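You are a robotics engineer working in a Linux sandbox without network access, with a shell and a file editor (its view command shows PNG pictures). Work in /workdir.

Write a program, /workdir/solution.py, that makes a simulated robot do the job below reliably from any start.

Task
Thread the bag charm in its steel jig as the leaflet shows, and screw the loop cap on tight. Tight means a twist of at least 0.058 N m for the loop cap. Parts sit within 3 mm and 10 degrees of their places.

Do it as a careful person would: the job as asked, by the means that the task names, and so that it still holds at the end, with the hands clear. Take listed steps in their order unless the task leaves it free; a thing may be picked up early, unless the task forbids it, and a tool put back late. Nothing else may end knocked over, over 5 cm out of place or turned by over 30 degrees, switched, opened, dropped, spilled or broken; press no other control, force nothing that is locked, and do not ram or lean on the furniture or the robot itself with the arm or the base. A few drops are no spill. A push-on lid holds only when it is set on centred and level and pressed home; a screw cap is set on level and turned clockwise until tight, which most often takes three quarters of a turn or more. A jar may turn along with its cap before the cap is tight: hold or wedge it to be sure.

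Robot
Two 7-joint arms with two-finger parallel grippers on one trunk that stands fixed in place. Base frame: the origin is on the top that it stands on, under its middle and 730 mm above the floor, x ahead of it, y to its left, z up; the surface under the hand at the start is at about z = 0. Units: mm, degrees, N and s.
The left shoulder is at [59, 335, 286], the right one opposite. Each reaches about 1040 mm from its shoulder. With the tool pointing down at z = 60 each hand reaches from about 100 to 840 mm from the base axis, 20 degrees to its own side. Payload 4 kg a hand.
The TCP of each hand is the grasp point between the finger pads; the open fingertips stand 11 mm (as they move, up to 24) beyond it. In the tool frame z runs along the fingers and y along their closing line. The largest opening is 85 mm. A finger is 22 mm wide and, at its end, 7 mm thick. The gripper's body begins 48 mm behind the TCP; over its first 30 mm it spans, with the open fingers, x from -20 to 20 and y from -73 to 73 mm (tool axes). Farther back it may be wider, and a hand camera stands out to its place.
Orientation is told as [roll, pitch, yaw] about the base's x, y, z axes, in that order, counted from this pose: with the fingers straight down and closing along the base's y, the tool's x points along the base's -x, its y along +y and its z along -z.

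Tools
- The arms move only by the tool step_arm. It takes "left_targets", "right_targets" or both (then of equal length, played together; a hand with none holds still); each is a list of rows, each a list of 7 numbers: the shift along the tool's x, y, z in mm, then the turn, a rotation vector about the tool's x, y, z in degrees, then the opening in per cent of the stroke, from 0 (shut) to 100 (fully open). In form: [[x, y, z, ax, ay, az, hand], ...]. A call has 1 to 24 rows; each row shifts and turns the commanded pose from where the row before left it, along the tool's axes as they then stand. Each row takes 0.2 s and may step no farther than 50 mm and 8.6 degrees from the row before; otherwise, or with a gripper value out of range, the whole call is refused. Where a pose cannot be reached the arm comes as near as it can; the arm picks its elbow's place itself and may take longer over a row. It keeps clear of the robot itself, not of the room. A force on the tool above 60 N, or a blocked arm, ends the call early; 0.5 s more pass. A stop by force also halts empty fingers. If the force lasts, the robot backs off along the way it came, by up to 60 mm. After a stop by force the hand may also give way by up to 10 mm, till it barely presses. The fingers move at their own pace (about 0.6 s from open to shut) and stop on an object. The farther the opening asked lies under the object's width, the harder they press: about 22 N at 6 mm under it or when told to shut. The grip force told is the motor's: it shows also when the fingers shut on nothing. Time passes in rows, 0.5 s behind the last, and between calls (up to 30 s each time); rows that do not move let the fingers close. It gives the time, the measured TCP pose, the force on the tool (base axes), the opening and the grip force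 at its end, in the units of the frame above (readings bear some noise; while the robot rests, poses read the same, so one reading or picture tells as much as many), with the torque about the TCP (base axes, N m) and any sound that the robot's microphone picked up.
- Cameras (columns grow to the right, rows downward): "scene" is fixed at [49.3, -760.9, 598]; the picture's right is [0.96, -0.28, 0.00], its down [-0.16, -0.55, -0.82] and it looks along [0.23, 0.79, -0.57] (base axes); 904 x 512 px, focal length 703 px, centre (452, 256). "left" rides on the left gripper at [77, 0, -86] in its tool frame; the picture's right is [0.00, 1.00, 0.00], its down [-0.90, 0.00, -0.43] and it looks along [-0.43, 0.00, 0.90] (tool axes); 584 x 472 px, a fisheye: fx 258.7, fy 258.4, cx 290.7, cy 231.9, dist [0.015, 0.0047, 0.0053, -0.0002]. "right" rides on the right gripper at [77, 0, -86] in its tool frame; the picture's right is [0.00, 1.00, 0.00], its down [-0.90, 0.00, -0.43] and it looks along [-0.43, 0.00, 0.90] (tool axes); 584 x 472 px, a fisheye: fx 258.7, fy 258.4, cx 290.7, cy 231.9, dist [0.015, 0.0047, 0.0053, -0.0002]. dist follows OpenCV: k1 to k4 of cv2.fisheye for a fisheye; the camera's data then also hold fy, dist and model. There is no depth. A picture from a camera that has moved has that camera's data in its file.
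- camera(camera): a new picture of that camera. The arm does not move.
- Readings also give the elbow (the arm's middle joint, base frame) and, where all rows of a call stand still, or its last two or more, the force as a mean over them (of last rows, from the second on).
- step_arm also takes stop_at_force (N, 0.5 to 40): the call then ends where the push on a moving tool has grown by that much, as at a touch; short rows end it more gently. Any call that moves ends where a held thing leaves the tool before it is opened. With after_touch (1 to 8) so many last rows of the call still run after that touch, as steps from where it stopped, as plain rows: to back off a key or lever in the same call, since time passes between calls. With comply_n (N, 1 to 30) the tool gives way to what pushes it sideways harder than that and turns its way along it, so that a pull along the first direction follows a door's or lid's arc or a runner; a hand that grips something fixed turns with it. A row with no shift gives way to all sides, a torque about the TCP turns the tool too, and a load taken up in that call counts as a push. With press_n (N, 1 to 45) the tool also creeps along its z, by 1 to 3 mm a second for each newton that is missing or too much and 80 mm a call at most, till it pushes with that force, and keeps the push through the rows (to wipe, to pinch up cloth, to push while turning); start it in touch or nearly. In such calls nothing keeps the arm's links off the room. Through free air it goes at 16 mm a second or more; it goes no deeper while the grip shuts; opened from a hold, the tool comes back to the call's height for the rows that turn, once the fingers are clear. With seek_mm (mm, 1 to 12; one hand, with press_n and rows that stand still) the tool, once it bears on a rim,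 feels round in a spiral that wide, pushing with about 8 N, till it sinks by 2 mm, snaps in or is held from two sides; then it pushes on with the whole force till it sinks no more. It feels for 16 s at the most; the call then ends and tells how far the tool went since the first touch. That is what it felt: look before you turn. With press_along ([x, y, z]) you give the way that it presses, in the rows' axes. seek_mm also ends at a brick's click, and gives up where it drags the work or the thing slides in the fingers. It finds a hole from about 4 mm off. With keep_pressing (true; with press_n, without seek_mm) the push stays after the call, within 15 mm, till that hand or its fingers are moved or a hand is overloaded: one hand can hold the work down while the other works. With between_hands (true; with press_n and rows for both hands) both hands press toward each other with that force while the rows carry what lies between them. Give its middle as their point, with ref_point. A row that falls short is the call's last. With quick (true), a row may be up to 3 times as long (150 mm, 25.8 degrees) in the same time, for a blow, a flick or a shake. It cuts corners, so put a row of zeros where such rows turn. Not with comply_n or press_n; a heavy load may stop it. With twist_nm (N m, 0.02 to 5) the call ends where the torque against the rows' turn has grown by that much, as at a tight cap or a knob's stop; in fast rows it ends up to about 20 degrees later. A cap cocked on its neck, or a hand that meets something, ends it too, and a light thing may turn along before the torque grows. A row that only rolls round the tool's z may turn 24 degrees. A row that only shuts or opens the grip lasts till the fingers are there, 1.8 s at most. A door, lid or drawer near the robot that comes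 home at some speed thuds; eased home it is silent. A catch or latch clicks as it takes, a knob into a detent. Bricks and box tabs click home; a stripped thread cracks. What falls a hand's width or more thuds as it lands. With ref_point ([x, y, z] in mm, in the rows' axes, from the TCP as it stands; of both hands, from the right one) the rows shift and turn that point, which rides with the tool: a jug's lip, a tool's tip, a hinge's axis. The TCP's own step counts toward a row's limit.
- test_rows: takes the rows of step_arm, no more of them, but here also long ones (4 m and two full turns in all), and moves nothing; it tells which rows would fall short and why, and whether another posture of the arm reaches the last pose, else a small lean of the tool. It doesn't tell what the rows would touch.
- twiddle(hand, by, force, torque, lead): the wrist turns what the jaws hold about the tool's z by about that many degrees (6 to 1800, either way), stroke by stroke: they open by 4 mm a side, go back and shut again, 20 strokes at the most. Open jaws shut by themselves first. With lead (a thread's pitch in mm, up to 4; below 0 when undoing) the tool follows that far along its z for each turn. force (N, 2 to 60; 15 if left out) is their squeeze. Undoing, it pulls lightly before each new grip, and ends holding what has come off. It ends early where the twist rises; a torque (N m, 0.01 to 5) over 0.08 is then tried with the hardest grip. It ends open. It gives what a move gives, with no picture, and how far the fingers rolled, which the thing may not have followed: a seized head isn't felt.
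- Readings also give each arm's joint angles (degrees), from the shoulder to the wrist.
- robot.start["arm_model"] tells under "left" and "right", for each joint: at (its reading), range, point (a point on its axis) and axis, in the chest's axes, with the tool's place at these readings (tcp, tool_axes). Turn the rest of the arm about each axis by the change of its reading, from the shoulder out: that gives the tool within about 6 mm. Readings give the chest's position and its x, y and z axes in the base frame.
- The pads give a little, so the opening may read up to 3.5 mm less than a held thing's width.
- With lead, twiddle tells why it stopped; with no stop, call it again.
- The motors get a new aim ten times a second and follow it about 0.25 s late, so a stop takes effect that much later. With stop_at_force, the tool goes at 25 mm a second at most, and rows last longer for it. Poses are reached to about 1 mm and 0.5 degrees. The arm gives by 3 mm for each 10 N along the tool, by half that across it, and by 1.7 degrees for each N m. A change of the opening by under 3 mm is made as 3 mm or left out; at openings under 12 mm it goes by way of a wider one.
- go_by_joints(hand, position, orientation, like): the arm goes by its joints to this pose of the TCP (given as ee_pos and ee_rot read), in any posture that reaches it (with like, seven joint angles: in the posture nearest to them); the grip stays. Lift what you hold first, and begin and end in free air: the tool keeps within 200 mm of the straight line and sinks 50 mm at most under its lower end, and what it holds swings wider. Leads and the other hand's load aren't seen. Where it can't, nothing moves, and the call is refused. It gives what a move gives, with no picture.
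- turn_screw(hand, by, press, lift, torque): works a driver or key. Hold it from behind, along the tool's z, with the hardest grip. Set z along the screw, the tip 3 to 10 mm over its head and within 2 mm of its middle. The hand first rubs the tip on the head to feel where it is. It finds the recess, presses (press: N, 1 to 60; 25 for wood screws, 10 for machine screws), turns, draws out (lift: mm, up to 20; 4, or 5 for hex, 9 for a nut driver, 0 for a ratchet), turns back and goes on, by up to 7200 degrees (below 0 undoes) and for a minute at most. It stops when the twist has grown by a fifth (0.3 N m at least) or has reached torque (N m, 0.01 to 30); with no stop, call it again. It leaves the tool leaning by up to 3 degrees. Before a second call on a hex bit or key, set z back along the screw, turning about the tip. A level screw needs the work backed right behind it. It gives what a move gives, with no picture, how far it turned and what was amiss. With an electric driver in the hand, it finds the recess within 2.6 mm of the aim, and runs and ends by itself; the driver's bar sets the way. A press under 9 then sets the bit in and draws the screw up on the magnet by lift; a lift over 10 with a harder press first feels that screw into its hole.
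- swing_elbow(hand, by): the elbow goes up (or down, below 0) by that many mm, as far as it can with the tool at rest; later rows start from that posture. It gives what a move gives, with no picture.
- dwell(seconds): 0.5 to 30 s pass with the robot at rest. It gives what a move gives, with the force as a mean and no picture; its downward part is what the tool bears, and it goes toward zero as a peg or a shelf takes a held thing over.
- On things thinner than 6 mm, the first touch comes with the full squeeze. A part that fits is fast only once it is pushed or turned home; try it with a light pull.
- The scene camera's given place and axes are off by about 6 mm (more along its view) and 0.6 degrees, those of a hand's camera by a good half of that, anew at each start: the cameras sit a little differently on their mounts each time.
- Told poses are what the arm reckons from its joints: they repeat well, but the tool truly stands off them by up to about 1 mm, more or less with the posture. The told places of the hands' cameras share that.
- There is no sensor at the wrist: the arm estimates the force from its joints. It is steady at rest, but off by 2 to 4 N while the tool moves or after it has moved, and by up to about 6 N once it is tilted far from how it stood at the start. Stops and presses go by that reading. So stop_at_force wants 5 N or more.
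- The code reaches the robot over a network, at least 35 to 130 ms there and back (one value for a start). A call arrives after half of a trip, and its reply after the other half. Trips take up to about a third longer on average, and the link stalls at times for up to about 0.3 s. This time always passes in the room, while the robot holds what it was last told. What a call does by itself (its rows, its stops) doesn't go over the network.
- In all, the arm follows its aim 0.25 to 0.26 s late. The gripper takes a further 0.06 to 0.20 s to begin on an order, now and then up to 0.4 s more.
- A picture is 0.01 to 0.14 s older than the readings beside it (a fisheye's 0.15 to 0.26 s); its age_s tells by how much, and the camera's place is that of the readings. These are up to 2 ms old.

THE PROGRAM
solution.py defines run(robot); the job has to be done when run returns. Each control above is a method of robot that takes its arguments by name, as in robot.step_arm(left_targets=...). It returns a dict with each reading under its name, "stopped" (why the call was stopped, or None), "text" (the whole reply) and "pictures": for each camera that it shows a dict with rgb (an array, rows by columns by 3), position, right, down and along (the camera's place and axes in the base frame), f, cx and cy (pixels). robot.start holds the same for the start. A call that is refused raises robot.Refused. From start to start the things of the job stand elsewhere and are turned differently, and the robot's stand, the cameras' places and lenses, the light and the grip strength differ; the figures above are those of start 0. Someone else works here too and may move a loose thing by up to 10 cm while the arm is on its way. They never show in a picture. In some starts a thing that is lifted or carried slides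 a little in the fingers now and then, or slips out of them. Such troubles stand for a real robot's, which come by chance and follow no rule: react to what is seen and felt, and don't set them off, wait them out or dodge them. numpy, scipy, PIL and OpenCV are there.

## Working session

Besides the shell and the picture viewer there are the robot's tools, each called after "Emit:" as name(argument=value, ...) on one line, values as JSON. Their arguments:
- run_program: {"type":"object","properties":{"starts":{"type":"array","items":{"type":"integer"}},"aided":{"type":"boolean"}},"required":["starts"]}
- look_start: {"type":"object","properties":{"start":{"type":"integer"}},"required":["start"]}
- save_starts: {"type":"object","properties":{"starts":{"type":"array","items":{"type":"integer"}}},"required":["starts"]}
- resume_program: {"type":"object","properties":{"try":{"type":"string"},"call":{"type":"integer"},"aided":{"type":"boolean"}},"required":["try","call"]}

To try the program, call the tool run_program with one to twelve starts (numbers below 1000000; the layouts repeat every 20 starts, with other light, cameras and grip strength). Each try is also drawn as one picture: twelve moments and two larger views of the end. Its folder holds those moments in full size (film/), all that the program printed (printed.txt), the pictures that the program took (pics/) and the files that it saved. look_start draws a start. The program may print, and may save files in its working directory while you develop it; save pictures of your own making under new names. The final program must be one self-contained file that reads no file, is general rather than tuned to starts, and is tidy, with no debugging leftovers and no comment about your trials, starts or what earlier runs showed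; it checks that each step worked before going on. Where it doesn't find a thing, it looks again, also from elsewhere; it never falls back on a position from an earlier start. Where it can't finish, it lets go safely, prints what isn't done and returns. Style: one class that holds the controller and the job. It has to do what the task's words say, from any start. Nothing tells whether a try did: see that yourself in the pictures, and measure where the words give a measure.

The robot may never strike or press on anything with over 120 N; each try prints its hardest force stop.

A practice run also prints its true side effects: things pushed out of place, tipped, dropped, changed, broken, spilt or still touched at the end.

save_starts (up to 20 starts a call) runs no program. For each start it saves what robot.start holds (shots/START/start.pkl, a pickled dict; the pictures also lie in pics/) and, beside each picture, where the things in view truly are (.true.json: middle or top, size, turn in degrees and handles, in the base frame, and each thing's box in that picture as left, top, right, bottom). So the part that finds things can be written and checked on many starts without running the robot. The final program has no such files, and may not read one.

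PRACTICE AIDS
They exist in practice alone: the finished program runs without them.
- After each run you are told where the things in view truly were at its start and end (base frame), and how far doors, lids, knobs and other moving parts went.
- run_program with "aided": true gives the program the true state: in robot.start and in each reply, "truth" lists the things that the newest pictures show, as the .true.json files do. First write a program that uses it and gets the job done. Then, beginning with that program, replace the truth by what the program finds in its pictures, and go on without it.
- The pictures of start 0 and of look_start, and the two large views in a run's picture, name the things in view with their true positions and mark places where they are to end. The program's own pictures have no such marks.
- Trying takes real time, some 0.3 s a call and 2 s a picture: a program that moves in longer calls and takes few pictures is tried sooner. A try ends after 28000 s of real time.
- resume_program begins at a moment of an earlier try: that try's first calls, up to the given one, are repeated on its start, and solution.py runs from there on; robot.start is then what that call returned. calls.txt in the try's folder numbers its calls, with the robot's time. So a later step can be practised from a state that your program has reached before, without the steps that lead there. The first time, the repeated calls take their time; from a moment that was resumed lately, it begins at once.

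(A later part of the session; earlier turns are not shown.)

```bash
cd /workdir && cat src/20_sight.py src/21_fit.py
```

```text
    # ------------------------------------------------------------------ cameras

    def snap(self, hand):
        """A picture by a hand's camera at rest, as lightness and two hues, with all that places it."""
        self.state = self.robot.dwell(seconds=0.5)
        picture = self.robot.camera(camera=hand)["pictures"][hand]
        rgb = cv2.GaussianBlur(np.asarray(picture["rgb"], np.float32), (0, 0), 0.6)
        tones = np.log(rgb + 6) @ np.float32([[1 / 3, 1, 0], [1 / 3, -1, 1], [1 / 3, 0, -1]])
        view = Record(hand=hand, tones=tones, eye=np.array(picture["position"]), tool=self.pose(hand),
                      axes=np.stack([picture[key] for key in ("right", "down", "along")], 1), gap=self.gap(hand),
                      focal=np.array([picture["f"], picture["fy"]]), bend=np.array(picture["dist"]),
                      centre=np.array([picture["cx"], picture["cy"]]))
        view.clear = self.clear_pixels(view)
        return view

    def look(self, hand, target, toward, distance, camera_side=(0, 0, 0)):
        """A picture of a target from about the given direction, in a list that is empty if out of reach."""
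        self.park(self.other(hand))
        aside, options = frame(toward, (0.6, 0.8, 0.01)), []
        for off, around in [(0, 0)] + [(off, around) for off in (12, 26) for around in range(0, 360, 60)]:
            sight = -aside @ turn(Z, around) @ turn(Y, off) @ Z
            rolled = frame(sight, (0.6, 0.8, 0.01)) @ turn(Z, np.arange(0, 360, 30.0))
            for slant in (-8.0, 8.0, 24.0):
                for farther in (1.0, 1.35):
                    for axes in rolled @ turn(Y, slant):
                        cost = off / 12 + 5 * farther + 3 * axes[2, 2] - 3 * axes[:, 0] @ camera_side
                        options.append((target - sight * distance * farther - axes @ LENS, axes, cost))
        try:
            self.travel(hand, *self.easiest(hand, *map(np.array, zip(*options))))
        except OutOfReach:
            return []
        return [self.snap(hand)]

    def clear_pixels(self, view):
        """One where a picture shows the room, zero on the lens's rim and on the hand's own fingers."""
        clear = np.zeros(view.tones.shape[:2], np.float32)
        cv2.circle(clear, (clear.shape[1] // 2, clear.shape[0] // 2), clear.shape[1] // 2 - 8, 1, -1)
        half, end = view.gap / 2, self.finger_end(view.gap)
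        sections = [(11.5, half - 0.5, half + 8, end), (11.5, half - 0.5, half + 8, end - 10),
                    (11.5, half - 0.5, half + 20, end - 14), (14, half - 0.5, half + 36, end - 38),
                    (20, half / 2 - 2, half + 45, end - 52), (20, 0, 85, PALM - 20), (45, 0, 85, PALM - 40)]
        blocks = list(zip(sections, sections[1:])) + [((24, 0, 45, PALM + 3), sections[-1])]
        for side in (1, -1):
            for block in blocks:
                corners = np.array([(x, side * y, z) for w, *ys, z in block for x in (w, -w) for y in ys])
                pixels = self.project(view, view.tool[0] + corners @ view.tool[1].T)
                cv2.fillConvexPoly(clear, cv2.convexHull(np.int32(pixels.round())), 0)
        return clear

    def project(self, view, points, lens=None):
        """The pixels that show points of the base frame."""
        lens = self.lens[view.hand] if lens is None else lens
        local = (points - view.eye - view.axes @ lens[:3]) @ (view.axes @ turn(lens[3:6], 1.0))
        aside = np.sqrt(local[..., 0] ** 2 + local[..., 1] ** 2) + 1e-9
        angle = np.minimum(np.arctan2(aside, local[..., 2]), 1.6)
        spread = angle * np.polyval([*view.bend[::-1], 1], angle ** 2)
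        return view.centre + view.focal * local[..., :2] * (spread / aside)[..., None]

    @staticmethod
    def sample(image, pixels):
        return cv2.remap(image, np.float32(pixels), None, cv2.INTER_LINEAR)

    def known_edges(self, view, board):
        """Short pieces of the board's and the fingers' outlines, each with the dark side on its left."""
        x, y, yaw, growth = board
        axes, lines = turn(Z, yaw), []
        corners = (BOARD + (growth, growth, 0)) * [(1, -1, 1), (1, 1, 1), (-1, 1, 1), (-1, -1, 1)]
        eye = (view.eye - self.board.pos) @ self.board.axes
        for first, last in zip(corners, np.roll(corners, -1, 0)):
            outward = unit(np.cross(last - first, Z))
            if eye @ outward < BOARD @ abs(outward) + 10:
                lines.append(np.linspace(first, last, 50)[1:-1] @ axes.T + (x, y, 0))
        half, end = view.gap / 2, self.finger_end(view.gap)
        for first, last in (((11, half + 1, end - 3.8), (11, half + 6, end - 3.8)),
                            ((-7, half + 0.1, end), (4, half + 0.1, end)),
                            ((-11, half, end - 24), (-11, half, end - 6))):
            for side in (1, -1):
                lines.append(view.tool[0] + np.linspace(first, last, 4)[::side] * (1, side, 1) @ view.tool[1].T)
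        return np.concatenate([np.stack([line[:-1], line[1:]], 1) for line in lines])

    def edge_equations(self, view, values, reach):
        """What the known edges in a picture say of the lens and the board, as normal equations."""
        def drawn(values):
            return self.project(view, self.known_edges(view, values[6:]), values)

        ends = drawn(values)
        middles, normals = ends.mean(1), unit(ends[:, 1] - ends[:, 0])[:, ::-1] * (-1, 1)
        steps = np.arange(-reach, reach, 0.1)
        across = np.exp(self.sample(view.tones, middles[:, None] + steps[:, None] * normals[:, None])[..., 0])
        rise = ndimage.gaussian_filter1d(across, 6, order=1)
        offsets = steps[rise.argmax(1)]
        good = (rise.max(1) > 0.8) & (self.sample(view.clear, [middles + (reach + 3) * normals])[0] > 0.9)
        slopes = np.transpose([((drawn(values + step).mean(1) - middles) * normals).sum(1) * 100
                               for step in np.eye(10) / 100])
        on_finger = (np.arange(len(ends)) >= len(ends) - 18)[:, None]
        pose_error = np.hstack([slopes[:, :6] * ~on_finger * (0.4, 0.4, 0.4, 0.08, 0.08, 0.08),
                                slopes[:, :3] * on_finger * 0.25])
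        noise = np.where(good, 0.1 + reach / 20 + offsets ** 2, 1e9)
        weighted = np.linalg.solve(np.diag(noise) + pose_error @ pose_error.T, slopes).T
        return weighted @ np.column_stack([slopes, offsets + slopes @ values])

    def calibrate(self, hand, views):
        """Finds how a hand's camera truly sits, and where the board is, from edges of known shape."""
        guess = np.array([0] * 6 + [*self.board.pos[:2], heading(self.board.axes[:, 0]), -0.3])
        trust = np.array([4, 4, 8, 0.3, 0.3, 0.3, 15, 15, 3, 0.2]) ** -2.0
        self.lens[hand] = guess
        for reach in (22, 22, 14, 14, 8, 8, 5, 4, 3, 3):
            self.equations[hand] = np.column_stack([np.diag(trust), trust * guess])
            self.refine_lens(hand, views, reach)

    def refine_lens(self, hand, views, reach=4):
        self.equations[hand] += sum(self.edge_equations(view, self.lens[hand], reach) for view in views)
        self.lens[hand] = np.linalg.solve(self.equations[hand][:, :-1], self.equations[hand][:, -1])

    # ------------------------------------------------------------------ outlines of things

    @staticmethod
    def strokes(points, faces=(0, 0), radius=0.0, dark=0.0, weight=1.0):
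        """Rows (middle, direction, two face normals, radius, dark inside) for an edge through the points."""
        points = np.asarray(points, float)
        rows = np.zeros((len(points) - 1, 14))
        rows[:, :3], rows[:, 3:6] = (points[1:] + points[:-1]) / 2, np.diff(points, axis=0) * weight
        rows[:, 6:9], rows[:, 9:12] = faces
        rows[:, 12:] = radius, dark
        return rows

    @staticmethod
    def circle(radius, z, count=16):
        return turn(Z, np.linspace(0, 360, count + 1)) @ (radius, 0, z)

    @staticmethod
    def turned(rows, axes):
        return np.column_stack([(rows[:, :12].reshape(-1, 4, 3) @ axes.T).reshape(-1, 12), rows[:, 12:]])

    def tube(self, points, radius, **options):
        return np.concatenate([self.strokes(points[::way], radius=radius, **options) for way in (1, -1)])

    def rim(self, radius, z, face, slope=0.0, **options):
        """A round edge between a face (None for the mantle) and a surface that leans by the slope."""
        rows = self.strokes(self.circle(radius, z, 20), **options)
        outward = unit(rows[:, :3] * (1, 1, 0))
        rows[:, 6:9], rows[:, 9:12] = outward if face is None else face, unit(outward + slope * Z)
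        return rows

    def box(self, half, low, high, step, **options):
        rows = []
        corners = np.array([(1, -1, 0), (1, 1, 0), (-1, 1, 0), (-1, -1, 0)]) * (*half, 0)
        for first, last in zip(corners, np.roll(corners, -1, 0)):
            along = unit(last - first)
            edges = ((first + high * Z, last + high * Z, Z), (first + low * Z, last + low * Z, -Z),
                     (last + low * Z, last + high * Z, along))
            for start, end, face in edges[:3 if high > low else 1]:
                points = np.linspace(start, end, int(np.linalg.norm(end - start) / step) + 2)
                rows.append(self.strokes(points, (np.cross(along, Z), face), **options))
        return np.concatenate(rows)

    def outline(self, name):
        """The edges that a thing can show, in its own frame, with z along its hole."""
        if name == "jig":
            return np.concatenate([self.box((30, 40), BOARD[2], PLATE_TOP, 12),
                                   self.box((9.5, 19.5), PLATE_TOP, JIG_TOP, 8),
                                   self.box((2.1, 11.7), JIG_TOP, JIG_TOP, 5)])
        if name == "rod":
            bare = np.outer(np.linspace(self.filled() + 1, BAR_LENGTH, 20), Z)
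            below = self.rim(6, COLLAR_TOP, Z)
            if self.done[1:]:
                below = self.outline(self.done[-1])
                below[:, 2] += self.filled() - PARTS[self.done[-1]].height / 2
                below[:, 3:6] /= 4
            return np.concatenate([self.tube(bare, 1.6), self.rim(1.6, BAR_LENGTH, Z), below])
        if name == BAR:
            side = np.array([(0, 0, 0), (0, 4, 0), (0, 8, 0), (0, 11, 3), (0, 11, 9), (0, 11, 15), (0, 11, 21), (0, 7, 25)])
            rows = np.concatenate([self.outline("rod"), self.strokes(side), self.strokes(side * (1, -1, 1)),
                                   self.tube(np.outer((27, 31, 35), Z), 6)])
            rows[:, 2] -= BAR_LENGTH / 2
            return rows
        part = PARTS[name]
        radius, top = part.width / 2, part.height / 2
        hole = self.strokes(self.circle(2.7, top - 0.3, 12), (Z, Z), dark=1, weight=1.5)
        rows = [self.turned(hole, DOWN)] + [hole] * (part.shape != "cap")
        if part.shape == "ball":
            spokes = Rotation.create_group("I").apply(unit((1, 0.3, 0.1)))
            rows += [self.strokes([-spoke / 2, spoke / 2], radius=radius) for spoke in spokes]
        elif part.shape == "disc":
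            rows.append(self.tube(np.outer(np.linspace(-3, 3, 3), Z), radius))
            for end in (1, -1):
                rows += [self.rim(radius, end * (top - 2), None, end), self.rim(radius - 2, end * top, end * Z, end)]
        elif part.shape == "cube":
            rows.append(self.box((radius, radius), -top, top, 4))
            for line in LETTERS[part.letter]:
                drawn = self.tube([(radius, *point) for point in line], 0.7, faces=(X, X), dark=1)
                rows += [self.turned(drawn, axes) for axes in turn(Z, np.arange(0, 360, 90.0))]
        else:
            rows += [self.tube(np.outer(np.linspace(-6, 4, 5), Z), radius), self.rim(radius - 0.3, 5, Z),
                     self.rim(radius - 0.3, -top, -Z), self.tube(self.circle(5, 0)[:, [0, 2, 1]] + 11.5 * Z, 1.2)]
        return np.concatenate(rows)

    def evidence(self, outline, view, pos, axes, reach=0.6, behind_fingers=True):
        """For many poses, how plainly a picture shows each edge of an outline, and how much each counts."""
        sight = unit(np.einsum("hi,hij->hj", view.eye - pos - axes @ outline[:, :3].mean(0), axes))
        across = np.cross(outline[:, 3:6], sight[:, None])
        length = np.sqrt(np.einsum("hni,hni->hn", across, across)) + 1e-9
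        facing = np.maximum(sight @ outline[:, 6:9].T, sight @ outline[:, 9:12].T)
        weight = length * np.clip(1.8 * facing + ~outline[:, 6:9].any(1), 0, 1)
        tones = []
        for side in (-reach, reach):
            points = outline[:, :3] + across * ((outline[:, 12] + side) / length)[..., None]
            pixels = self.project(view, pos[:, None] + points @ np.swapaxes(axes, 1, 2))
            tones.append(self.sample(view.tones, pixels))
        step = (tones[1] - tones[0]) * np.float32([1, 2, 2])
        contrast = np.where(outline[:, 13] > 0, step[..., 0], np.sqrt(np.einsum("hni,hni->hn", step, step)) - 0.04)
        if behind_fingers:
            weight = weight * self.sample(view.clear, pixels)
        return np.arcsinh(contrast / 0.1), weight

    def match(self, outline, views, pos, axes, reach=0.6, **options):
        """For many poses, how well the pictures bear out an outline."""
        total = count = 0
        for view in views:
            shown, weight = self.evidence(outline, view, pos, axes, reach, **options)
            total, count = total + (shown * weight).sum(1), count + weight.sum(1)
        return total / (count + 10)

    def search(self, score, pos, axes, shifts, turns, rounds=10, scale=1.0):
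        """The best pose near the given ones: rounds of ever smaller random shifts and turns (as rows)."""
        pos, axes = np.reshape(pos, (-1, 3)), np.reshape(axes, (-1, 3, 3))
        for index in range(rounds):
            marks = np.concatenate([score(pos[i:i + 300], axes[i:i + 300], 0.5 + 0.7 * scale)
                                    for i in range(0, len(pos), 300)])
            kept = np.argsort(-marks)[:max(40 >> index, 3)]
            if index == rounds - 1:
                return Record(pos=pos[kept[0]], axes=axes[kept[0]], mark=marks[kept[0]])
            picks = np.resize(kept, max(600 >> index, 150))
            steps = scale * self.random.normal(size=(len(picks), len(shifts) + len(turns)))
            steps *= (self.random.random(steps.shape) < 0.45) & (np.arange(len(picks)) >= len(kept))[:, None]
            pos = pos[picks] + steps[:, :len(shifts)] @ shifts
            axes = turn(steps[:, len(shifts):] @ turns, 1.0) @ axes[picks]
            scale *= 0.75

    @staticmethod
    def ways_up(part):
        """The axes with which a part can rest on a level floor, but for its yaw."""
        lying = list(turn(X, 90.0) @ turn(Z, np.arange(0, 360, 30.0)))
        return np.array({"cube": Rotation.create_group("O").as_matrix(), "ball": [np.eye(3), DOWN], "bar": lying[3::6],
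                         "disc": [np.eye(3), DOWN] * 12 + lying, "cap": [np.eye(3), lying[0]] * 4 + lying}[part.shape])

    @staticmethod
    def bulk(name, thing):
        return thing.pos + PARTS[name].bulk * thing.axes[..., 2]

    def fit_part(self, name, views, near):
        """The pose of a loose part whose bulk lies near a place."""
        part, outline, count = PARTS[name], self.outline(name), 12000 if name == BAR else 3000
        ways_up, lowest = self.ways_up(part), min(part.width, part.height) / 2

        def score(pos, axes, reach):
            up = abs(axes[:, 2])
            level = {"cube": up.max(1), "ball": up[:, 2], "disc": up[:, 2]}.get(
                part.shape, np.maximum(up[:, 2], np.hypot(up[:, 0], up[:, 1])))
            skew = np.minimum(np.arccos(np.minimum(level, 1)), 0.15) * (name != BAR)
            sunk = np.maximum(self.floor(pos) + lowest - 1 - pos[:, 2], 0)
            return self.match(outline, views, pos, axes, reach) - 0.5 * skew - 0.1 * sunk

        pos = near + self.random.normal(size=(count, 3)) * 2.5
        axes = turn(Z, self.random.uniform(0, 360, count)) @ self.random.choice(ways_up, count)
        leaning = np.arange(count) % 4 == 0
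        pos[:, 2] = self.floor(pos) + max(lowest, 5) + leaning * self.random.uniform(0, 6, count)
        swing = 120 / max(part.width, part.height)
        axes = turn(self.random.normal(size=(count, 3)) * (10 + 2.5 * swing) * leaning[:, None], 1.0) @ axes
        found = self.search(score, pos - part.bulk * axes[:, :, 2], axes, np.eye(3), np.eye(3) * (1 + swing), rounds=6)
        others = {"cube": found.axes @ ways_up}.get(part.shape, found.axes @ turn(Z, np.arange(0, 180, 10.0)))
        if part.shape in ("ball", "disc"):
            others = Rotation.random(1500, random_state=self.random).as_matrix()
        axes = np.concatenate([[found.axes], others, [np.eye(3)]])
        turns = found.axes.T * [[1 + swing], [1 + swing], [10]]
        found = self.search(score, np.tile(found.pos, (len(axes), 1)), axes, np.eye(3), turns, scale=0.5)
        upright = abs(found.axes[2, 2])
        resting = self.floor(found.pos) + (part.height if upright > 0.9 else part.width) / 2
        if abs(found.pos[2] - resting) < 2 and (upright > 0.99 or upright < 0.1) and name != BAR:
            found.pos[2] = resting
        return found

    def refit(self, name, views, guess, shifts, turns, count=600, **options):
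        """The pose that the pictures show near a guess; shifts and turns (as rows) are its usual errors."""
        outline, shifts, turns = self.outline(name), np.array(shifts), np.array(turns)
        per_shift, per_turn = np.linalg.pinv(shifts), np.linalg.pinv(turns)

        def score(pos, axes, reach):
            spin = np.degrees(np.cross(guess.axes.T, np.swapaxes(axes, 1, 2)).sum(1) / 2)
            error = np.hstack([(pos - guess.pos) @ per_shift, spin @ per_turn])
            return self.match(outline, views, pos, axes, reach, **options) - 0.03 * np.log1p(error ** 2).sum(1)

        pos = guess.pos + 2 * self.random.normal(size=(count, len(shifts))) @ shifts
        axes = turn(2 * self.random.normal(size=(count, len(turns))) @ turns, 1.0) @ guess.axes
        return self.search(score, pos, axes, shifts, turns, rounds=9, scale=0.8)
```

```bash
cd /workdir && cat src/22_find.py src/30_plan.py
```

```text
    # ------------------------------------------------------------------ finding things

    def find_board(self, view):
        """The dark rectangle of the board's size in a picture, or None."""
        cell = 2.5
        grid = np.stack(np.meshgrid(np.arange(40, 700, cell), np.arange(-500, 500, cell), BOARD[2]), -1)[:, :, 0]
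        pixels = self.project(view, grid)
        light, seen = self.sample(view.tones, pixels)[..., 0], self.sample(view.clear, pixels) > 0.9
        best, least = None, 45.0
        for darker in (0.3, 0.45, 0.6, 0.8):
            dark = np.uint8(seen & (light < np.percentile(light[seen], 60) - darker))
            dark = cv2.morphologyEx(dark, cv2.MORPH_OPEN, np.ones((9, 9)))
            for outline in cv2.findContours(dark, cv2.RETR_EXTERNAL, cv2.CHAIN_APPROX_SIMPLE)[0]:
                middle, size, yaw = cv2.minAreaRect(outline)
                yaw = (yaw + 90 * (size[0] > size[1]) + 90) % 180 - 90
                misfit = abs(np.sort(size) * cell - 2 * BOARD[:2]).sum()
                if misfit < least:
                    best, least = Record(pos=np.array([*grid[0, 0, :2] + cell * np.array(middle), 0]),
                                         axes=turn(Z, yaw)), misfit
        return best

    def find_leaflet(self, views):
        """The leaning plane behind the board on which the pictures agree best."""
        sheet = np.stack(np.meshgrid(0.0, np.arange(-170, 170, 2.5), np.arange(15, 200, 2.5)), -1)[:, 0]

        def agreement(leaflet):
            prints = []
            for view in views:
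                pixels = self.project(view, leaflet.pos + sheet @ leaflet.axes.T)
                detail = ndimage.gaussian_laplace(self.sample(view.tones, pixels)[..., 0], 2.5)
                prints.append(np.tanh(100 * detail) * ndimage.minimum_filter(self.sample(view.clear, pixels), 15))
            return (np.sum(prints, 0) ** 2).sum() - np.square(prints).sum()

        self.leaflet = max((Record(pos=self.board.pos + self.board.axes[:, 0] * x,
                                   axes=self.board.axes @ turn(Z, yaw) @ turn(Y, 26.5))
                            for x in range(125, 200, 4) for yaw in np.arange(-12, 12.1, 2)), key=agreement)

    def lay_out_map(self):
        """A grid on the table and the board, over all the room where parts may lie."""
        local = np.stack(np.meshgrid(np.arange(-420, 260, CELL), np.arange(-500, 500, CELL), 0.0), -1)[:, :, 0]
        grid = self.board.pos + local @ self.board.axes.T
        grid[..., 2] = self.floor(grid)
        self.map = Record(grid=grid, seen=0.0, marks=dict.fromkeys(HUES, 0.0))

    def learn_table(self, hand, views):
        """Takes the table's hue in a hand's pictures as that camera's white."""
        grid = self.map.grid
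        table = grid[(grid[..., 2] == 0) & (np.linalg.norm(grid - self.board.pos, axis=-1) < 260)][None, ::5]
        hues = [self.sample(view.tones, pixels)[self.sample(view.clear, pixels) > 0.9]
                for view in views for pixels in [self.project(view, table)]]
        self.table_hue[hand] = np.median(np.concatenate(hues), 0)[1:]

    def likeness(self, colour, hand, tones):
        """How near the tones come to a colour, from zero to one."""
        hue, hues = np.array(HUES[colour]), tones[..., 1:] - self.table_hue[hand]
        if colour == "aluminium":
            return np.exp(-(np.linalg.norm(hues - hue, axis=-1) / 0.13) ** 4)
        strength = np.clip(hues @ hue / (hue @ hue), 0.8, 1.2)
        off = np.linalg.norm(hues - strength[..., None] * hue, axis=-1) / (0.04 + 0.12 * np.linalg.norm(hue))
        return np.exp(-off ** 2)

    def remember(self, view):
        """Enters a picture in the map: blobs of each colour, and for grey parts their dark hole."""
        grid = self.map.grid
        pixels, sight = self.project(view, grid + 11 * Z), view.eye - grid
        tones, weight = self.sample(view.tones, pixels), ndimage.minimum_filter(self.sample(view.clear, pixels), 7)
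        weight *= np.minimum(250 ** 2 * sight[..., 2] / np.linalg.norm(sight, axis=-1) ** 3, 1) ** 2
        self.map.seen += weight * (1 - self.map.seen / 2)
        for colour, marks in self.map.marks.items():
            if colour == "aluminium":
                light = self.sample(view.tones, self.project(view, grid + 13 * Z))[..., 0]
                lines = np.ones((1, 5)), np.ones((5, 1)), np.eye(5), np.eye(5)[::-1]
                around = np.min([cv2.morphologyEx(light, cv2.MORPH_CLOSE, np.uint8(line)) for line in lines], 0)
                alike = cv2.GaussianBlur(np.minimum(around - light, 0.4), (0, 0), 1.2) / 0.2
                alike *= self.likeness(colour, view.hand, cv2.blur(tones, (7, 7)))
            else:
                alike = self.likeness(colour, view.hand, tones)
                alike = 1.5 * (cv2.GaussianBlur(alike, (0, 0), 2) - cv2.GaussianBlur(alike, (0, 0), 7))
            self.map.marks[colour] = marks + weight * (np.sqrt(np.maximum(alike, 0)) - marks / 2)

    def forget(self, place):
        """Clears the map where a part has been taken up or laid down."""
        kept = np.linalg.norm((self.map.grid - place)[..., :2], axis=-1) > 18
        self.map.seen *= kept
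        for marks in self.map.marks.values():
            marks *= kept

    def spots(self, colour):
        """The places where the map shows a loose part of a colour, the likeliest first."""
        marks = (self.map.marks[colour] / (self.map.seen + 0.05)) ** 2
        peaks = (marks == ndimage.maximum_filter(marks, 11)) & (marks > 0.05)
        places, marks = self.map.grid[peaks] + 8 * Z, marks[peaks]
        behind = (places - self.leaflet.pos) @ frame(Z, self.leaflet.axes[:, 0])
        marks *= (places[:, 0] > -20) & ((behind[:, 0] < 0) | (abs(behind[:, 1]) > 270))
        marks *= self.distances(places, self.fixtures()).min(1) > 0
        fittings = [(self.jig.pos, (34, 44), 0.15), (self.on_board(HOLDER_AT), (14, 23), 0.15)]
        for middle, reach, share in fittings + [(self.on_board((x, y, 0)), (4, 4), 0.3) for x, y in PINS]:
            marks *= np.where((abs((places - middle) @ self.board.axes)[:, :2] < reach).all(1), share, 1)
        return [Record(pos=places[i], mark=marks[i]) for i in np.argsort(-marks) if marks[i] > 0.05]

    def look_around(self):
        """Pictures of the whole work area by both hands, from different heights and sides."""
        return [view for hand in HANDS for x, y, distance, (ahead, aside) in (
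                    (50, 200, 320, (1, 0)), (-40, 240, 250, (0, -1)), (-50, 0, 230, (0, 1)), (-150, 150, 310, (-1, 0)))
                for view in self.look(hand, self.on_board((x, y * SIDE[hand], 0)), Z, distance,
                                      (ahead, aside * SIDE[hand], 0))]

    def look_closely(self, hand, place):
        """Pictures of a place from three sides, which also go into the map and the lens's fit."""
        self.set_grip(hand, STROKE)
        first = self.random.uniform(-15, 15) + 180 * (place[0] > 250)
        views = [view for way in turn(Z, first + np.array([-120, 0, 120]))
                 for view in self.look(hand, place, way @ (0.6, 0, 0.8), 150)]
        for view in views:
            self.refine_lens(hand, [view])
            self.remember(view)
        return views

    def shows(self, name, views, found):
        """Whether a fitted outline is plain to see, and filled with the part's colour."""
        inside = self.bulk(name, found) + 5 * Rotation.create_group("I").apply(unit((1, 0.3, 0.1)))[None]
        alike = [self.likeness(PARTS[name].colour, view.hand, self.sample(view.tones, self.project(view, inside)))
                 for view in views]
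        found.alike = np.mean(alike)
        return found.mark > 0.85 and np.mean(alike) > 0.1

    def likeliest_place(self, name, least, tried):
        """The best spot on the map for a part that has not been tried yet, or None."""
        def promise(spot):
            known = [other for other, place in self.last_seen.items() if np.linalg.norm(spot.pos - place) < 15]
            return spot.mark * (3 if name in known else 0.3 if LOOK_ALIKES.get(name) in known else 1)

        spots = [spot for spot in self.spots(PARTS[name].colour)
                 if promise(spot) > least and all(np.linalg.norm(spot.pos - place) > 10 for place in tried)]
        return max(spots, key=promise).pos if spots else None

    def locate(self, name):
        """The pose of a loose part, and the hand that has seen it."""
        for least in (0.25, 0.12, 0.05):
            tried = []
            while len(tried) < 6 and (place := self.likeliest_place(name, least, tried)) is not None:
                tried.append(place)
                hand = "left" if place[1] > 0 else "right"
                views = self.look_closely(hand, place)
                near = [spot.pos for spot in self.spots(PARTS[name].colour) if np.linalg.norm(spot.pos - place) < 15]
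                if near and len(views) > 1:
                    fits = {kind: self.fit_part(kind, views, near[0]) for kind in (name, LOOK_ALIKES.get(name)) if kind}
                    kind = max(fits, key=lambda kind: fits[kind].mark)
                    if self.shows(kind, views, fits[kind]):
                        self.last_seen[kind] = self.bulk(kind, fits[kind])
                        if kind == name:
                            return fits[kind], hand
            for view in self.look_around():
                self.remember(view)
        raise Lost(f"the {name} is nowhere to be seen")

    # ------------------------------------------------------------------ planning grasps

    def floor(self, pos):
        """The height of what a part at this place lies on."""
        on_board = (abs((pos - self.board.pos) @ self.board.axes)[..., :2] < BOARD[:2]).all(-1)
        on_plate = (abs((pos - self.jig.pos) @ self.jig.axes)[..., :2] < (30, 40)).all(-1)
        return np.where(on_plate, PLATE_TOP, np.where(on_board, BOARD[2], 0.0))

    def clutter(self, but):
        """The places of all loose parts on the map but the one at the given place."""
        places = [spot.pos for colour in HUES for spot in self.spots(colour)
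                  if spot.mark > 0.2 and np.linalg.norm(spot.pos - but) > 13]
        return np.array(places + [-1000 * Z])

    def closing_lines(self, part, thing):
        """The lines along which the fingers can close on a part, each with the part's width there."""
        axis = thing.axes[:, 2]
        if part.shape == "cube":
            lines = [sign * thing.axes[:, i] for i in (0, 1) for sign in (1, -1) if abs(thing.axes[2, i]) < 0.75]
        elif abs(axis[2]) > 0.97:
            lines = (thing.axes @ turn(Z, np.arange(0, 360, 15.0)))[:, :, 0]
        else:
            lines = turn(axis, np.array([0, 180, 20, -20, 160, 200.0])) @ unit(np.cross(axis, Z))
        by_its_ends = part.shape not in ("cap", "bar") and abs(axis[2]) < 0.5
        return [(line, part.width) for line in lines] + [(axis, part.height), (-axis, part.height)] * int(by_its_ends)

    def grasps(self, name, thing):
        """The ways to take a part with the fingers clear of all else; seat is the part's place in the tool."""
        part, found = PARTS[name], []
        rise = min(thing.pos[2] - self.floor(thing.pos), 9.0) - 1.5
        for line, width in self.closing_lines(part, thing):
            plumb = unit(line * line[2] - Z)
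            for pitch in (0.0, 7.0, -7.0, 15.0, -15.0, 30.0, -30.0, 45.0, -45.0, 55.0, -55.0):
                axes = frame(plumb, np.cross(line, plumb)) @ turn(Y, pitch)
                sin, cos = np.sin(np.radians(abs(pitch))), np.cos(np.radians(pitch))
                inward = 6 * max(1 - abs(pitch) / 45, 0)
                for less, aside, spare in product((0.0, 1.5, 3.0), (0.0, 7.0, -7.0)[:1 if pitch else 3], (16.0, 6.0)):
                    depth = (rise - less - inward * sin) / (sin + cos)
                    across = (PAD_HALF - depth - inward) * -np.sign(axes[2, 0]) if pitch else aside
                    seat = np.array([across, 0.0, PAD_END - depth])
                    cost = abs(pitch) / 20 + less / 1.5 + abs(aside) / 7 + (16 - spare) / 8 + 6 * abs(line[2])
                    if depth >= (2.5 if part.shape == "ball" else 1.0):
                        found.append(Record(pos=thing.pos - axes @ seat, axes=axes, seat=seat, cost=cost,
                                            width=width, gap=width + spare))
        balls = {(width, gap): np.concatenate([self.finger_balls(gap + 1), self.finger_balls(width)])
                 for width, gap in {(grasp.width, grasp.gap) for grasp in found}}
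        swept = np.concatenate([self.carried(balls[grasp.width, grasp.gap], grasp.pos, grasp.axes) for grasp in found])
        room = self.clearance(HANDS[0], swept)[:, :-1].min(1)
        loose = np.min([(np.linalg.norm(swept[..., :3] - place, axis=2) - swept[..., 3]).min(1)
                        for place in self.clutter(self.bulk(name, thing))], 0)
        for grasp, distance in zip(found, loose):
            grasp.cost += max(15 - distance, 0) ** 2 / 4
        return [grasp for grasp, free in zip(found, room) if free > 1.1]

    def seat_on_bar(self, name):
        """Where the next part's middle belongs."""
        return self.jig.pos + Z * (SLOT_FLOOR + self.filled() * (name != BAR) + PARTS[name].height / 2)

    def best_delivery(self, hand, name, held):
        """The cost and tool axes of the best way down the bar for a part with this pose in the tool."""
        part = PARTS[name]
        yaws = np.arange(0, 360, {"cube": 90.0, "bar": 180.0}.get(part.shape, 10.0))
        goals = self.jig.axes @ turn(Z, yaws)
        cost = {CAP: (((yaws - LOOP_YAW + 90) % 180 - 90) / 10) ** 2, BAR: yaws / 45}.get(name, 0 * yaws)
        if part.reversible:
            goals, cost = np.concatenate([goals, goals @ DOWN]), np.tile(cost, 2)
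        axes = goals @ held.axes.T
        cost = np.minimum(cost, 1.5 * DETOUR) + (np.degrees(np.arccos(np.clip(-axes[:, 2, 2], -1, 1))) / 35) ** 2
        cost += 4 * np.maximum(0.7 - axes[:, 2] @ unit(LENS - held.pos), 0)
        axes, cost = axes[axes[:, 2, 2] < -0.3], cost[axes[:, 2, 2] < -0.3]
        if not len(axes):
            return np.inf, None
        for centre in (self.jig.pos + (SLOT_FLOOR + BAR_LENGTH + 35) * Z, self.seat_on_bar(name)):
            cost += self.rate_poses(hand, centre - axes @ held.pos, axes, part.width + 16, with_bar=False) / 2
        return cost.min(), axes[cost.argmin()]

    @staticmethod
    def detour(name, held):
        """The cost of laying a part down from this pose in the tool, upright or on its side, and taking it anew."""
        top = abs(held.axes[2, 2]) if PARTS[name].reversible else -held.axes[2, 2]
        lean = np.degrees(np.arccos(np.clip(top, -1, 1)))
        return min([steps * DETOUR + (tilt / 35) ** 2 for steps, tilt in ((1, lean), (2, lean - 90)) if tilt < 62],
                   default=4 * DETOUR)

    def plan_pick(self, name, thing, hands, whim):
        """The grasp that is best for both taking a part and threading it; whim varies the choice."""
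        grasps, plans = self.grasps(name, thing), [Record(cost=np.inf)]
        pos, axes = np.array([grasp.pos for grasp in grasps]), np.array([grasp.axes for grasp in grasps])
        for hand in hands if grasps else ():
            reach = np.max([self.rate_poses(hand, place, axes, PARTS[name].width + 16, fingers=False)
                            for place in (pos, pos - 35 * axes[:, :, 2], pos + 25 * Z)], axis=0)
            onward = {}
            for grasp, cost in zip(grasps, reach):
                if np.isfinite(cost):
                    held = Record(pos=grasp.seat, axes=grasp.axes.T @ thing.axes)
                    key = tuple(np.round(held.axes[:, 2] * 12))
                    if key not in onward:
                        onward[key] = min(self.best_delivery(hand, name, held)[0], self.detour(name, held))
                    cost += grasp.cost + onward[key] + whim * self.random.random()
                    plans.append(Record(**{**vars(grasp), "cost": cost}, hand=hand))
        return min(plans, key=lambda plan: plan.cost)

    def free_places(self, near):
        """Places with much room round them, on the table or on the board, the nearest first."""
        places = self.map.grid[::18, ::18].reshape(-1, 3)
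        local = abs((places - self.board.pos) @ self.board.axes)[:, :2]
        free = (abs((local - BOARD[:2]).max(1)) > 32) & (local < (200, 290)).all(1)
        free &= self.distances(places + 50 * Z, self.obstacles(True)).min(1) > 49
        free &= np.linalg.norm(places[:, None] - self.clutter(1000 * Z), axis=2).min(1) > 50
        return sorted(places[free], key=lambda place: np.linalg.norm(place - near))

    def plan_set_down(self, hand, name, held):
        """The tool pose that lays a held part on a free place, upright or else handy for the next grasp."""
        part, tips, options = PARTS[name], self.finger_balls(self.gap(hand)), []
        places = self.free_places(self.pose(hand)[0])[:30]
        yaws = np.arange(0, 90 if part.shape == "cube" else 360, 30.0)
        for way_up, yawed in product(np.unique(self.ways_up(part), axis=0), turn(Z, yaws)):
            goal = yawed @ way_up
            axes, top = goal @ held.axes.T, goal[:, 2] * (-1 if part.reversible and goal[2, 2] < -0.5 else 1)
            if axes[2, 2] < -0.42 and (top[2] > -0.5 or axes[2, 2] < -0.85):
                rest = (part.height if abs(top[2]) > 0.5 else max(part.width, 12)) / 2 + 0.5
                drop = max((tips[:, 3] - (tips[:, :3] - held.pos) @ axes[2]).max() + 1 - rest, 0)
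                cost = -DETOUR * top[2] + 3 * axes[2, 2] + drop / 5
                again = frame(-1.01 * Z - top, goal[:, 0] if abs(top[2]) > 0.5 else top)
                options += [(place + (rest + drop) * Z, axes, again, cost + rank / 15)
                            for rank, place in enumerate(places)]
        if options:
            middles, axes, again, cost = map(np.array, zip(*options))
            pos = middles - axes @ held.pos
            cost += self.rate_poses(hand, pos, axes, part.width + 16, fingers=False)
            regrasps = [self.rate_poses(hand, middles - 20 * again[:, :, 2], again @ turn(Z, roll), 30, fingers=False)
                        for roll in (0.0, 180.0)]
            cost += np.minimum(np.minimum(*regrasps), 2 * DETOUR)
            if np.isfinite(cost.min()):
                return pos[cost.argmin()], axes[cost.argmin()]
        raise Failed(f"no place to lay the {name} down")

    def plan_nudge(self, name, thing):
        """The stroke of shut fingertips that best pushes a part out of a tight spot."""
        floor, strokes = self.floor(thing.pos), []
        middle = self.bulk(name, thing) * (1, 1, 0)
        heights = floor + 2, 2 * thing.pos[2] - floor - 3.7, 2 * thing.pos[2] - floor - 2.7
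        walls = [box for box in self.obstacles(True) if box[3][2] > floor]
        clutter, tips = self.clutter(middle + thing.pos[2] * Z), self.finger_balls(3)
        for yawed in turn(Z, np.arange(0, 360, 15.0)):
            way = yawed[:, 1]
            path = middle + np.outer(np.linspace(0, 28, 8), way) + (floor + 4) * Z
            room = self.distances(path, walls).min(1)
            overhead = self.distances(path[-1:] + 80 * Z, walls).min()
            crowding = max(26 - np.linalg.norm(np.vstack([path, path - 22 * way])[:, None] - clutter, axis=2).min(), 0)
            cost = crowding - min(room[-1], 30) / 3 - min(overhead, 110) / 10 + 6 * (self.floor(path[-1] + 12 * way) != floor)
            if room.min() < min(room[0], 12):
                continue
            for lean, roll, height in product((0.0, 20.0, -12.0, -25.0), (0.0, 180.0), heights):
                axes = yawed @ turn(X, -lean) @ turn(Z, roll) @ DOWN
                start = middle - 24 * way + (height + 8.5 * abs(axes[2, 1])) * Z - PAD_END * axes[:, 2]
                swept = self.carried(tips, start + np.outer(np.linspace(0, 38, 8), way), [axes] * 8)
                if self.distances(swept[..., :3].reshape(-1, 3), walls).min() > 0.7:
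                    strokes.append(Record(pos=start, axes=axes, way=38 * way,
                                          cost=cost + abs(lean) / 15 + (height - floor) / 6))
        plans = [(stroke.cost + self.rate_poses(hand, [stroke.pos, stroke.pos + stroke.way, stroke.pos + 30 * Z],
                                                [stroke.axes] * 3, 3, fingers=False).max(), hand, stroke)
                 for hand in HANDS for stroke in strokes]
        cost, hand, stroke = min(plans, key=lambda plan: plan[0], default=(np.inf, None, None))
        if np.isinf(cost):
            raise Failed("there is no room for the fingers")
        return hand, stroke
```

```bash
cd /workdir && cat src/dev.py mk.sh ed.py mk_exp.py rep.py sh.py; ls; ls runs 2>/dev/null | tail
```

```text
import contextlib, pickle, time, traceback


class Spy:
    def __init__(self, robot):
        self.r = robot; self.start = robot.start; self.Refused = robot.Refused; self.T = {}; self.n = 0; self.fresh = set()
        self.upd(robot.start)

    def upd(self, r):
        self.fresh = {t['name'] for t in r.get('truth') or []}
        for t in r.get('truth') or []: self.T[t['name']] = t

    def __getattr__(self, k):
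        def call(**kw):
            r = getattr(self.r, k)(**kw); self.n += 1; self.upd(r)
            if k == 'camera': self.pic = r
            st = r.get('stopped')
            if st and 'as much as was asked' not in st: print('   STOP', self.n, k, st[:120])
            if r.get('heard'): print('   HEARD', self.n, r['heard'])
            if k == 'twiddle' and st: print('   twiddle', self.n, [l for l in r['text'].splitlines() if not l.startswith(('left', 'right', 'chest', 'time'))], r[kw['hand'] + '_joint angles'])
            return r
        return call


class Dev(CharmJob):
    KEEP = True

    def log(self, *a):
        print('%d %.0f' % (self.robot.n, self.state['time_s']), *a)

    def tr(self, name):
        t = self.robot.T.get(name)
        if not t: return None, ''
        c = np.array(t['centre']); y = np.radians(t['yaw'])
        if name == CAP and t['tilt'] < 45: c = c - 6 * Z
        return c, '%sT yaw %d tilt %d' % ('' if name in self.robot.fresh else 'old', t['yaw'], t['tilt'])

    def desc(self, name, f):
        c, s = self.tr(name)
        if name == CAP and c is not None and abs(f.axes[2, 2]) < 0.7: c = c - 6 * f.axes[:, 2]
        return '%s m %.2f tilt %.0f yaw %.0f err %s %s' % (f.pos, getattr(f, 'mark', 0), np.degrees(np.arccos(np.clip(f.axes[2, 2], -1, 1))), heading(f.axes[:, 0]), None if c is None else f.pos - c, s)

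    def snap(self, hand):
        v = super().snap(hand); v.n = self.robot.n
        if self.KEEP:
            r = self.robot.pic; d = dict(r['pictures'][hand]); d['truth'] = r.get('truth'); d['cam'] = hand
            d['tag'] = [f.name for f in traceback.extract_stack() if f.name not in ('snap', 'look', '<listcomp>', 'wrapped')][-1]
            d['last'] = {k: x for k, x in self.state.items() if k not in ('pictures', 'truth')}
            d['job'] = {k: (vars(x) if isinstance(x, Record) else x) for k, x in vars(self).items() if k in ('lens', 'board', 'jig', 'bar', 'leaflet', 'table_hue', 'done', 'equations', 'aim', 'opening')}
            d['rgb'] = cv2.imencode('.png', np.asarray(d['rgb']))[1]
            pickle.dump(d, open(f'p{v.n:04d}_{d["tag"]}.pkl', 'wb'))
        return v

    def survey(self):
        super().survey(); self.log('survey board', self.board.pos, 'jig', self.jig.pos, '%.2f' % self.jig.mark, [self.lens[h][6:8] for h in HANDS])

    def fit_part(self, name, views, near):
        f = super().fit_part(name, views, near); self.log('  fit', name, [v.n for v in views], self.desc(name, f)); return f

    def shows(self, name, views, found):
        ok = super().shows(name, views, found)
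        self.log('  shows', traceback.extract_stack()[-2].name, ok, 'col %.2f' % found.alike, self.desc(name, found) if len(views) == 1 or not ok else ''); return ok

    def fit_bar(self, views, foot):
        f = super().fit_bar(views, foot); c, s = self.tr(BAR)
        self.log('  bar tip', (f.axes[:, 2] * 127)[:2], 'm %.2f' % f.mark, 'jig', self.jig.pos[:2], '%.1f' % heading(self.jig.axes[:, 0]), '%.2f' % self.jig.mark, c, s); return f

    def plan_pick(self, *a):
        t = time.time(); g = super().plan_pick(*a)
        self.log('  plan %.1f' % g.cost, *((g.hand, 'seat', g.seat, 'z', g.axes[:, 2], 'gap', g.gap) if np.isfinite(g.cost) else ()), '%.1fs' % (time.time() - t)); return g

    def fit_held(self, name, views, held):
        f = super().fit_held(name, views, held); c, s = self.tr(name); p, A = self.pose(views[0].hand)
        self.log('  held', held.pos, '->', f.pos, 'turn', Rotation.from_matrix(f.axes @ held.axes.T).as_rotvec(degrees=True), 'm %.2f' % f.mark, 'true', None if c is None else (c - p) @ A, s)
        if self.KEEP: pickle.dump((name, [v.n for v in views], vars(held)), open(f'h{views[0].n:04d}.pkl', 'wb'))
        return f

    def nudge(self, name, thing):
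        super().nudge(name, thing); self.log('  NUDGE', thing.pos, self.tr(name))

    def feel_in(self, hand, name, held, pos):
        self.pecks = []; self.peck_at = pos
        try: return super().feel_in(hand, name, held, pos)
        finally: self.log('  pecks', *self.pecks); self.pecks = None

    pecks = None

    def keep_hold(self, hand):
        if self.pecks is not None: self.pecks.append(self.pose(hand)[0] - self.peck_at)
        super().keep_hold(hand)

    def set_down(self, hand, name, *a):
        super().set_down(hand, name, *a); self.log('  SETDOWN', self.tr(name), self.aim[hand][1][:, 2])

    def see_cap(self, hand):
        r = super().see_cap(hand); self.log('  cap yaw %.0f lean %.1f' % r, self.tr(CAP), 'jig', self.jig.pos, self.tr('beading jig')); return r

    def refit(self, name, views, *a, **k):
        f = super().refit(name, views, *a, **k)
        if traceback.extract_stack()[-2].name == 'pick': self.log('  hover', self.desc(name, f))
        return f

    def feel(self, hand):
        r = super().feel(hand); self.log('  feel', hand, r[:3], r[5], self.gap(hand), self.pose(hand)[0]); return r

    def thread(self, name):
        self.log('==', name); super().thread(name)

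    def tighten_cap(self):
        self.log('== tighten', self.tr(CAP)); super().tighten_cap(); self.log('tight', self.tr(CAP))


def run(robot):
    np.set_printoptions(precision=1, suppress=True, linewidth=250)
    with open('log.txt', 'w', buffering=1) as f, contextlib.redirect_stdout(f):
        j = Dev(Spy(robot)); t = time.process_time()
        try: j.work()
        except Exception: traceback.print_exc(file=f)
        j.log('END cpu %.0f' % (time.process_time() - t))
cd /workdir; cat src/[0-4]*.py src/dev.py > solution.py; python3 -m py_compile solution.py

def sub(f,a,b,n=1):
    f='/workdir/src/'+f; s=open(f).read(); assert s.count(a)>=1,(f,a); open(f,'w').write(s.replace(a,b) if n==0 else s.replace(a,b,n))
def between(f,a,b,new):
    f='/workdir/src/'+f; s=open(f).read(); i=s.index(a); k=s.index(b,i+1) if b else len(s); open(f,'w').write(s[:i]+new+s[k:])
H,M,S,F,D,P,J='00_head.py','10_motion.py','20_sight.py','21_fit.py','22_find.py','30_plan.py','40_job.py'
import sys,glob,pickle,base64
run,call=sys.argv[1],int(sys.argv[2])
fs=[f for f in sorted(glob.glob(f'runs/{run}/p[0-9]*.pkl')) if int(f.split('/p')[-1][:4])<=call]
d=pickle.load(open(fs[-1],'rb'))['job']
src=''.join(open(f).read() for f in sorted(glob.glob('src/[0-4]*.py')))+open('src/dev.py').read()+'\n'+open('src/am.py').read()
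src+=f'''
STATE={base64.b64encode(pickle.dumps(d))!r}
def run(robot):
    import base64
    np.set_printoptions(precision=1, suppress=True, linewidth=250)
    with open('log.txt','w',buffering=1) as f, contextlib.redirect_stdout(f):
        robot.start=dict(robot.dwell(seconds=0.5)); robot.start['arm_model']=AM
        j=Dev(Spy(robot)); j.robot.n={call}+1
        for k,x in pickle.loads(base64.b64decode(STATE)).items():
            if k not in ('aim','opening'): setattr(j,k,Record(**x) if k in ('board','jig','bar','leaflet') and x else x)
        j.opening={{h:(0.0 if j.state[h+'_grasp_force']>8 else min(j.gap(h),STROKE)) for h in HANDS}}
        j.lay_out_map()
        try: exp(j,j.robot)
        except Exception: traceback.print_exc(file=f)
def show(j,tag,h=None):
    T=j.robot.T
    j.log(tag,*[(n[:4],T[n]['centre'],T[n]['yaw'],T[n]['tilt']) for n in ('beading jig','charm bar','loop cap') if n in j.robot.fresh],*((j.pose(h)[0],j.state[h+'_ft_force'],j.state[h+'_ft_torque'][2],j.joints(h).round()) if h else ()))
'''+sys.stdin.read()
open('solution.py','w').write(src)
import sys,re,glob
def c(l):
    l=re.sub(r'\[ +','[',l); l=re.sub(' +',' ',l); return l.replace('array(','').replace('. ',' ').replace('.]',']').replace(' ]',']').replace('; the commanded pose is now the measured one','').rstrip()
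for d in sorted(glob.glob(f'runs/{sys.argv[1]}*'),key=lambda d:int(d.split('start')[1])):
    L=open(d+'/log.txt').read().splitlines(); print('#',d[5:],c(L[-1])); last=None; n=0
    for l in L[:-1]:
        keep=not re.match(r'\d+ \d+ ',l) and 'twiddle' not in l and 'STOP' not in l or 'SETDOWN' in l or 'NUDGE' in l or ('pecks' in l and l.count('[')>2) or 'shows seated False' in l
        if keep:
            l=c(l)
            if 'pecks' in l: l=l[:l.index('pecks')]+'pecks x%d last %s'%(l.count('['),l[l.rindex('['):])
            if l!=last and n<int(sys.argv[2] if sys.argv[2:] else 12): print('   ',l[:150]); n+=1
            last=l
import sys,re
for l in sys.stdin:
    l=re.sub(r'\[ +','[',l); l=re.sub(' +',' ',l); l=l.replace('array(','').replace('. ',' ').replace('.]',']').replace(' ]',']')
    print(l.rstrip()[:int(sys.argv[1]) if sys.argv[1:] else 200])
__pycache__
_off.py
base.py
cal.pkl
cam.py
ed.py
fake.py
mk.sh
mk_exp.py
mk_exp.sh
o2.py
off.py
pics
rep.py
runs
sh.py
shots
solution.py
src
src_018
start0
stat.py.txt
t_avg.py
t_b.py
t_bar2.py
t_bf.py
t_cal.py
t_cal2.py
t_cal3.py
t_conf.py
t_fit.py
t_held2.py
t_hold.py
t_nudge.py
t_plan.py
t_rod.py
t_seq.py
t_spot.py
t_tag.py
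t_tmp.py
t_way.py
tr.py
v
v.png
019_start1
019_start10
019_start11
019_start12
019_start13
019_start3
019_start4
019_start5
019_start7
019_start8
```

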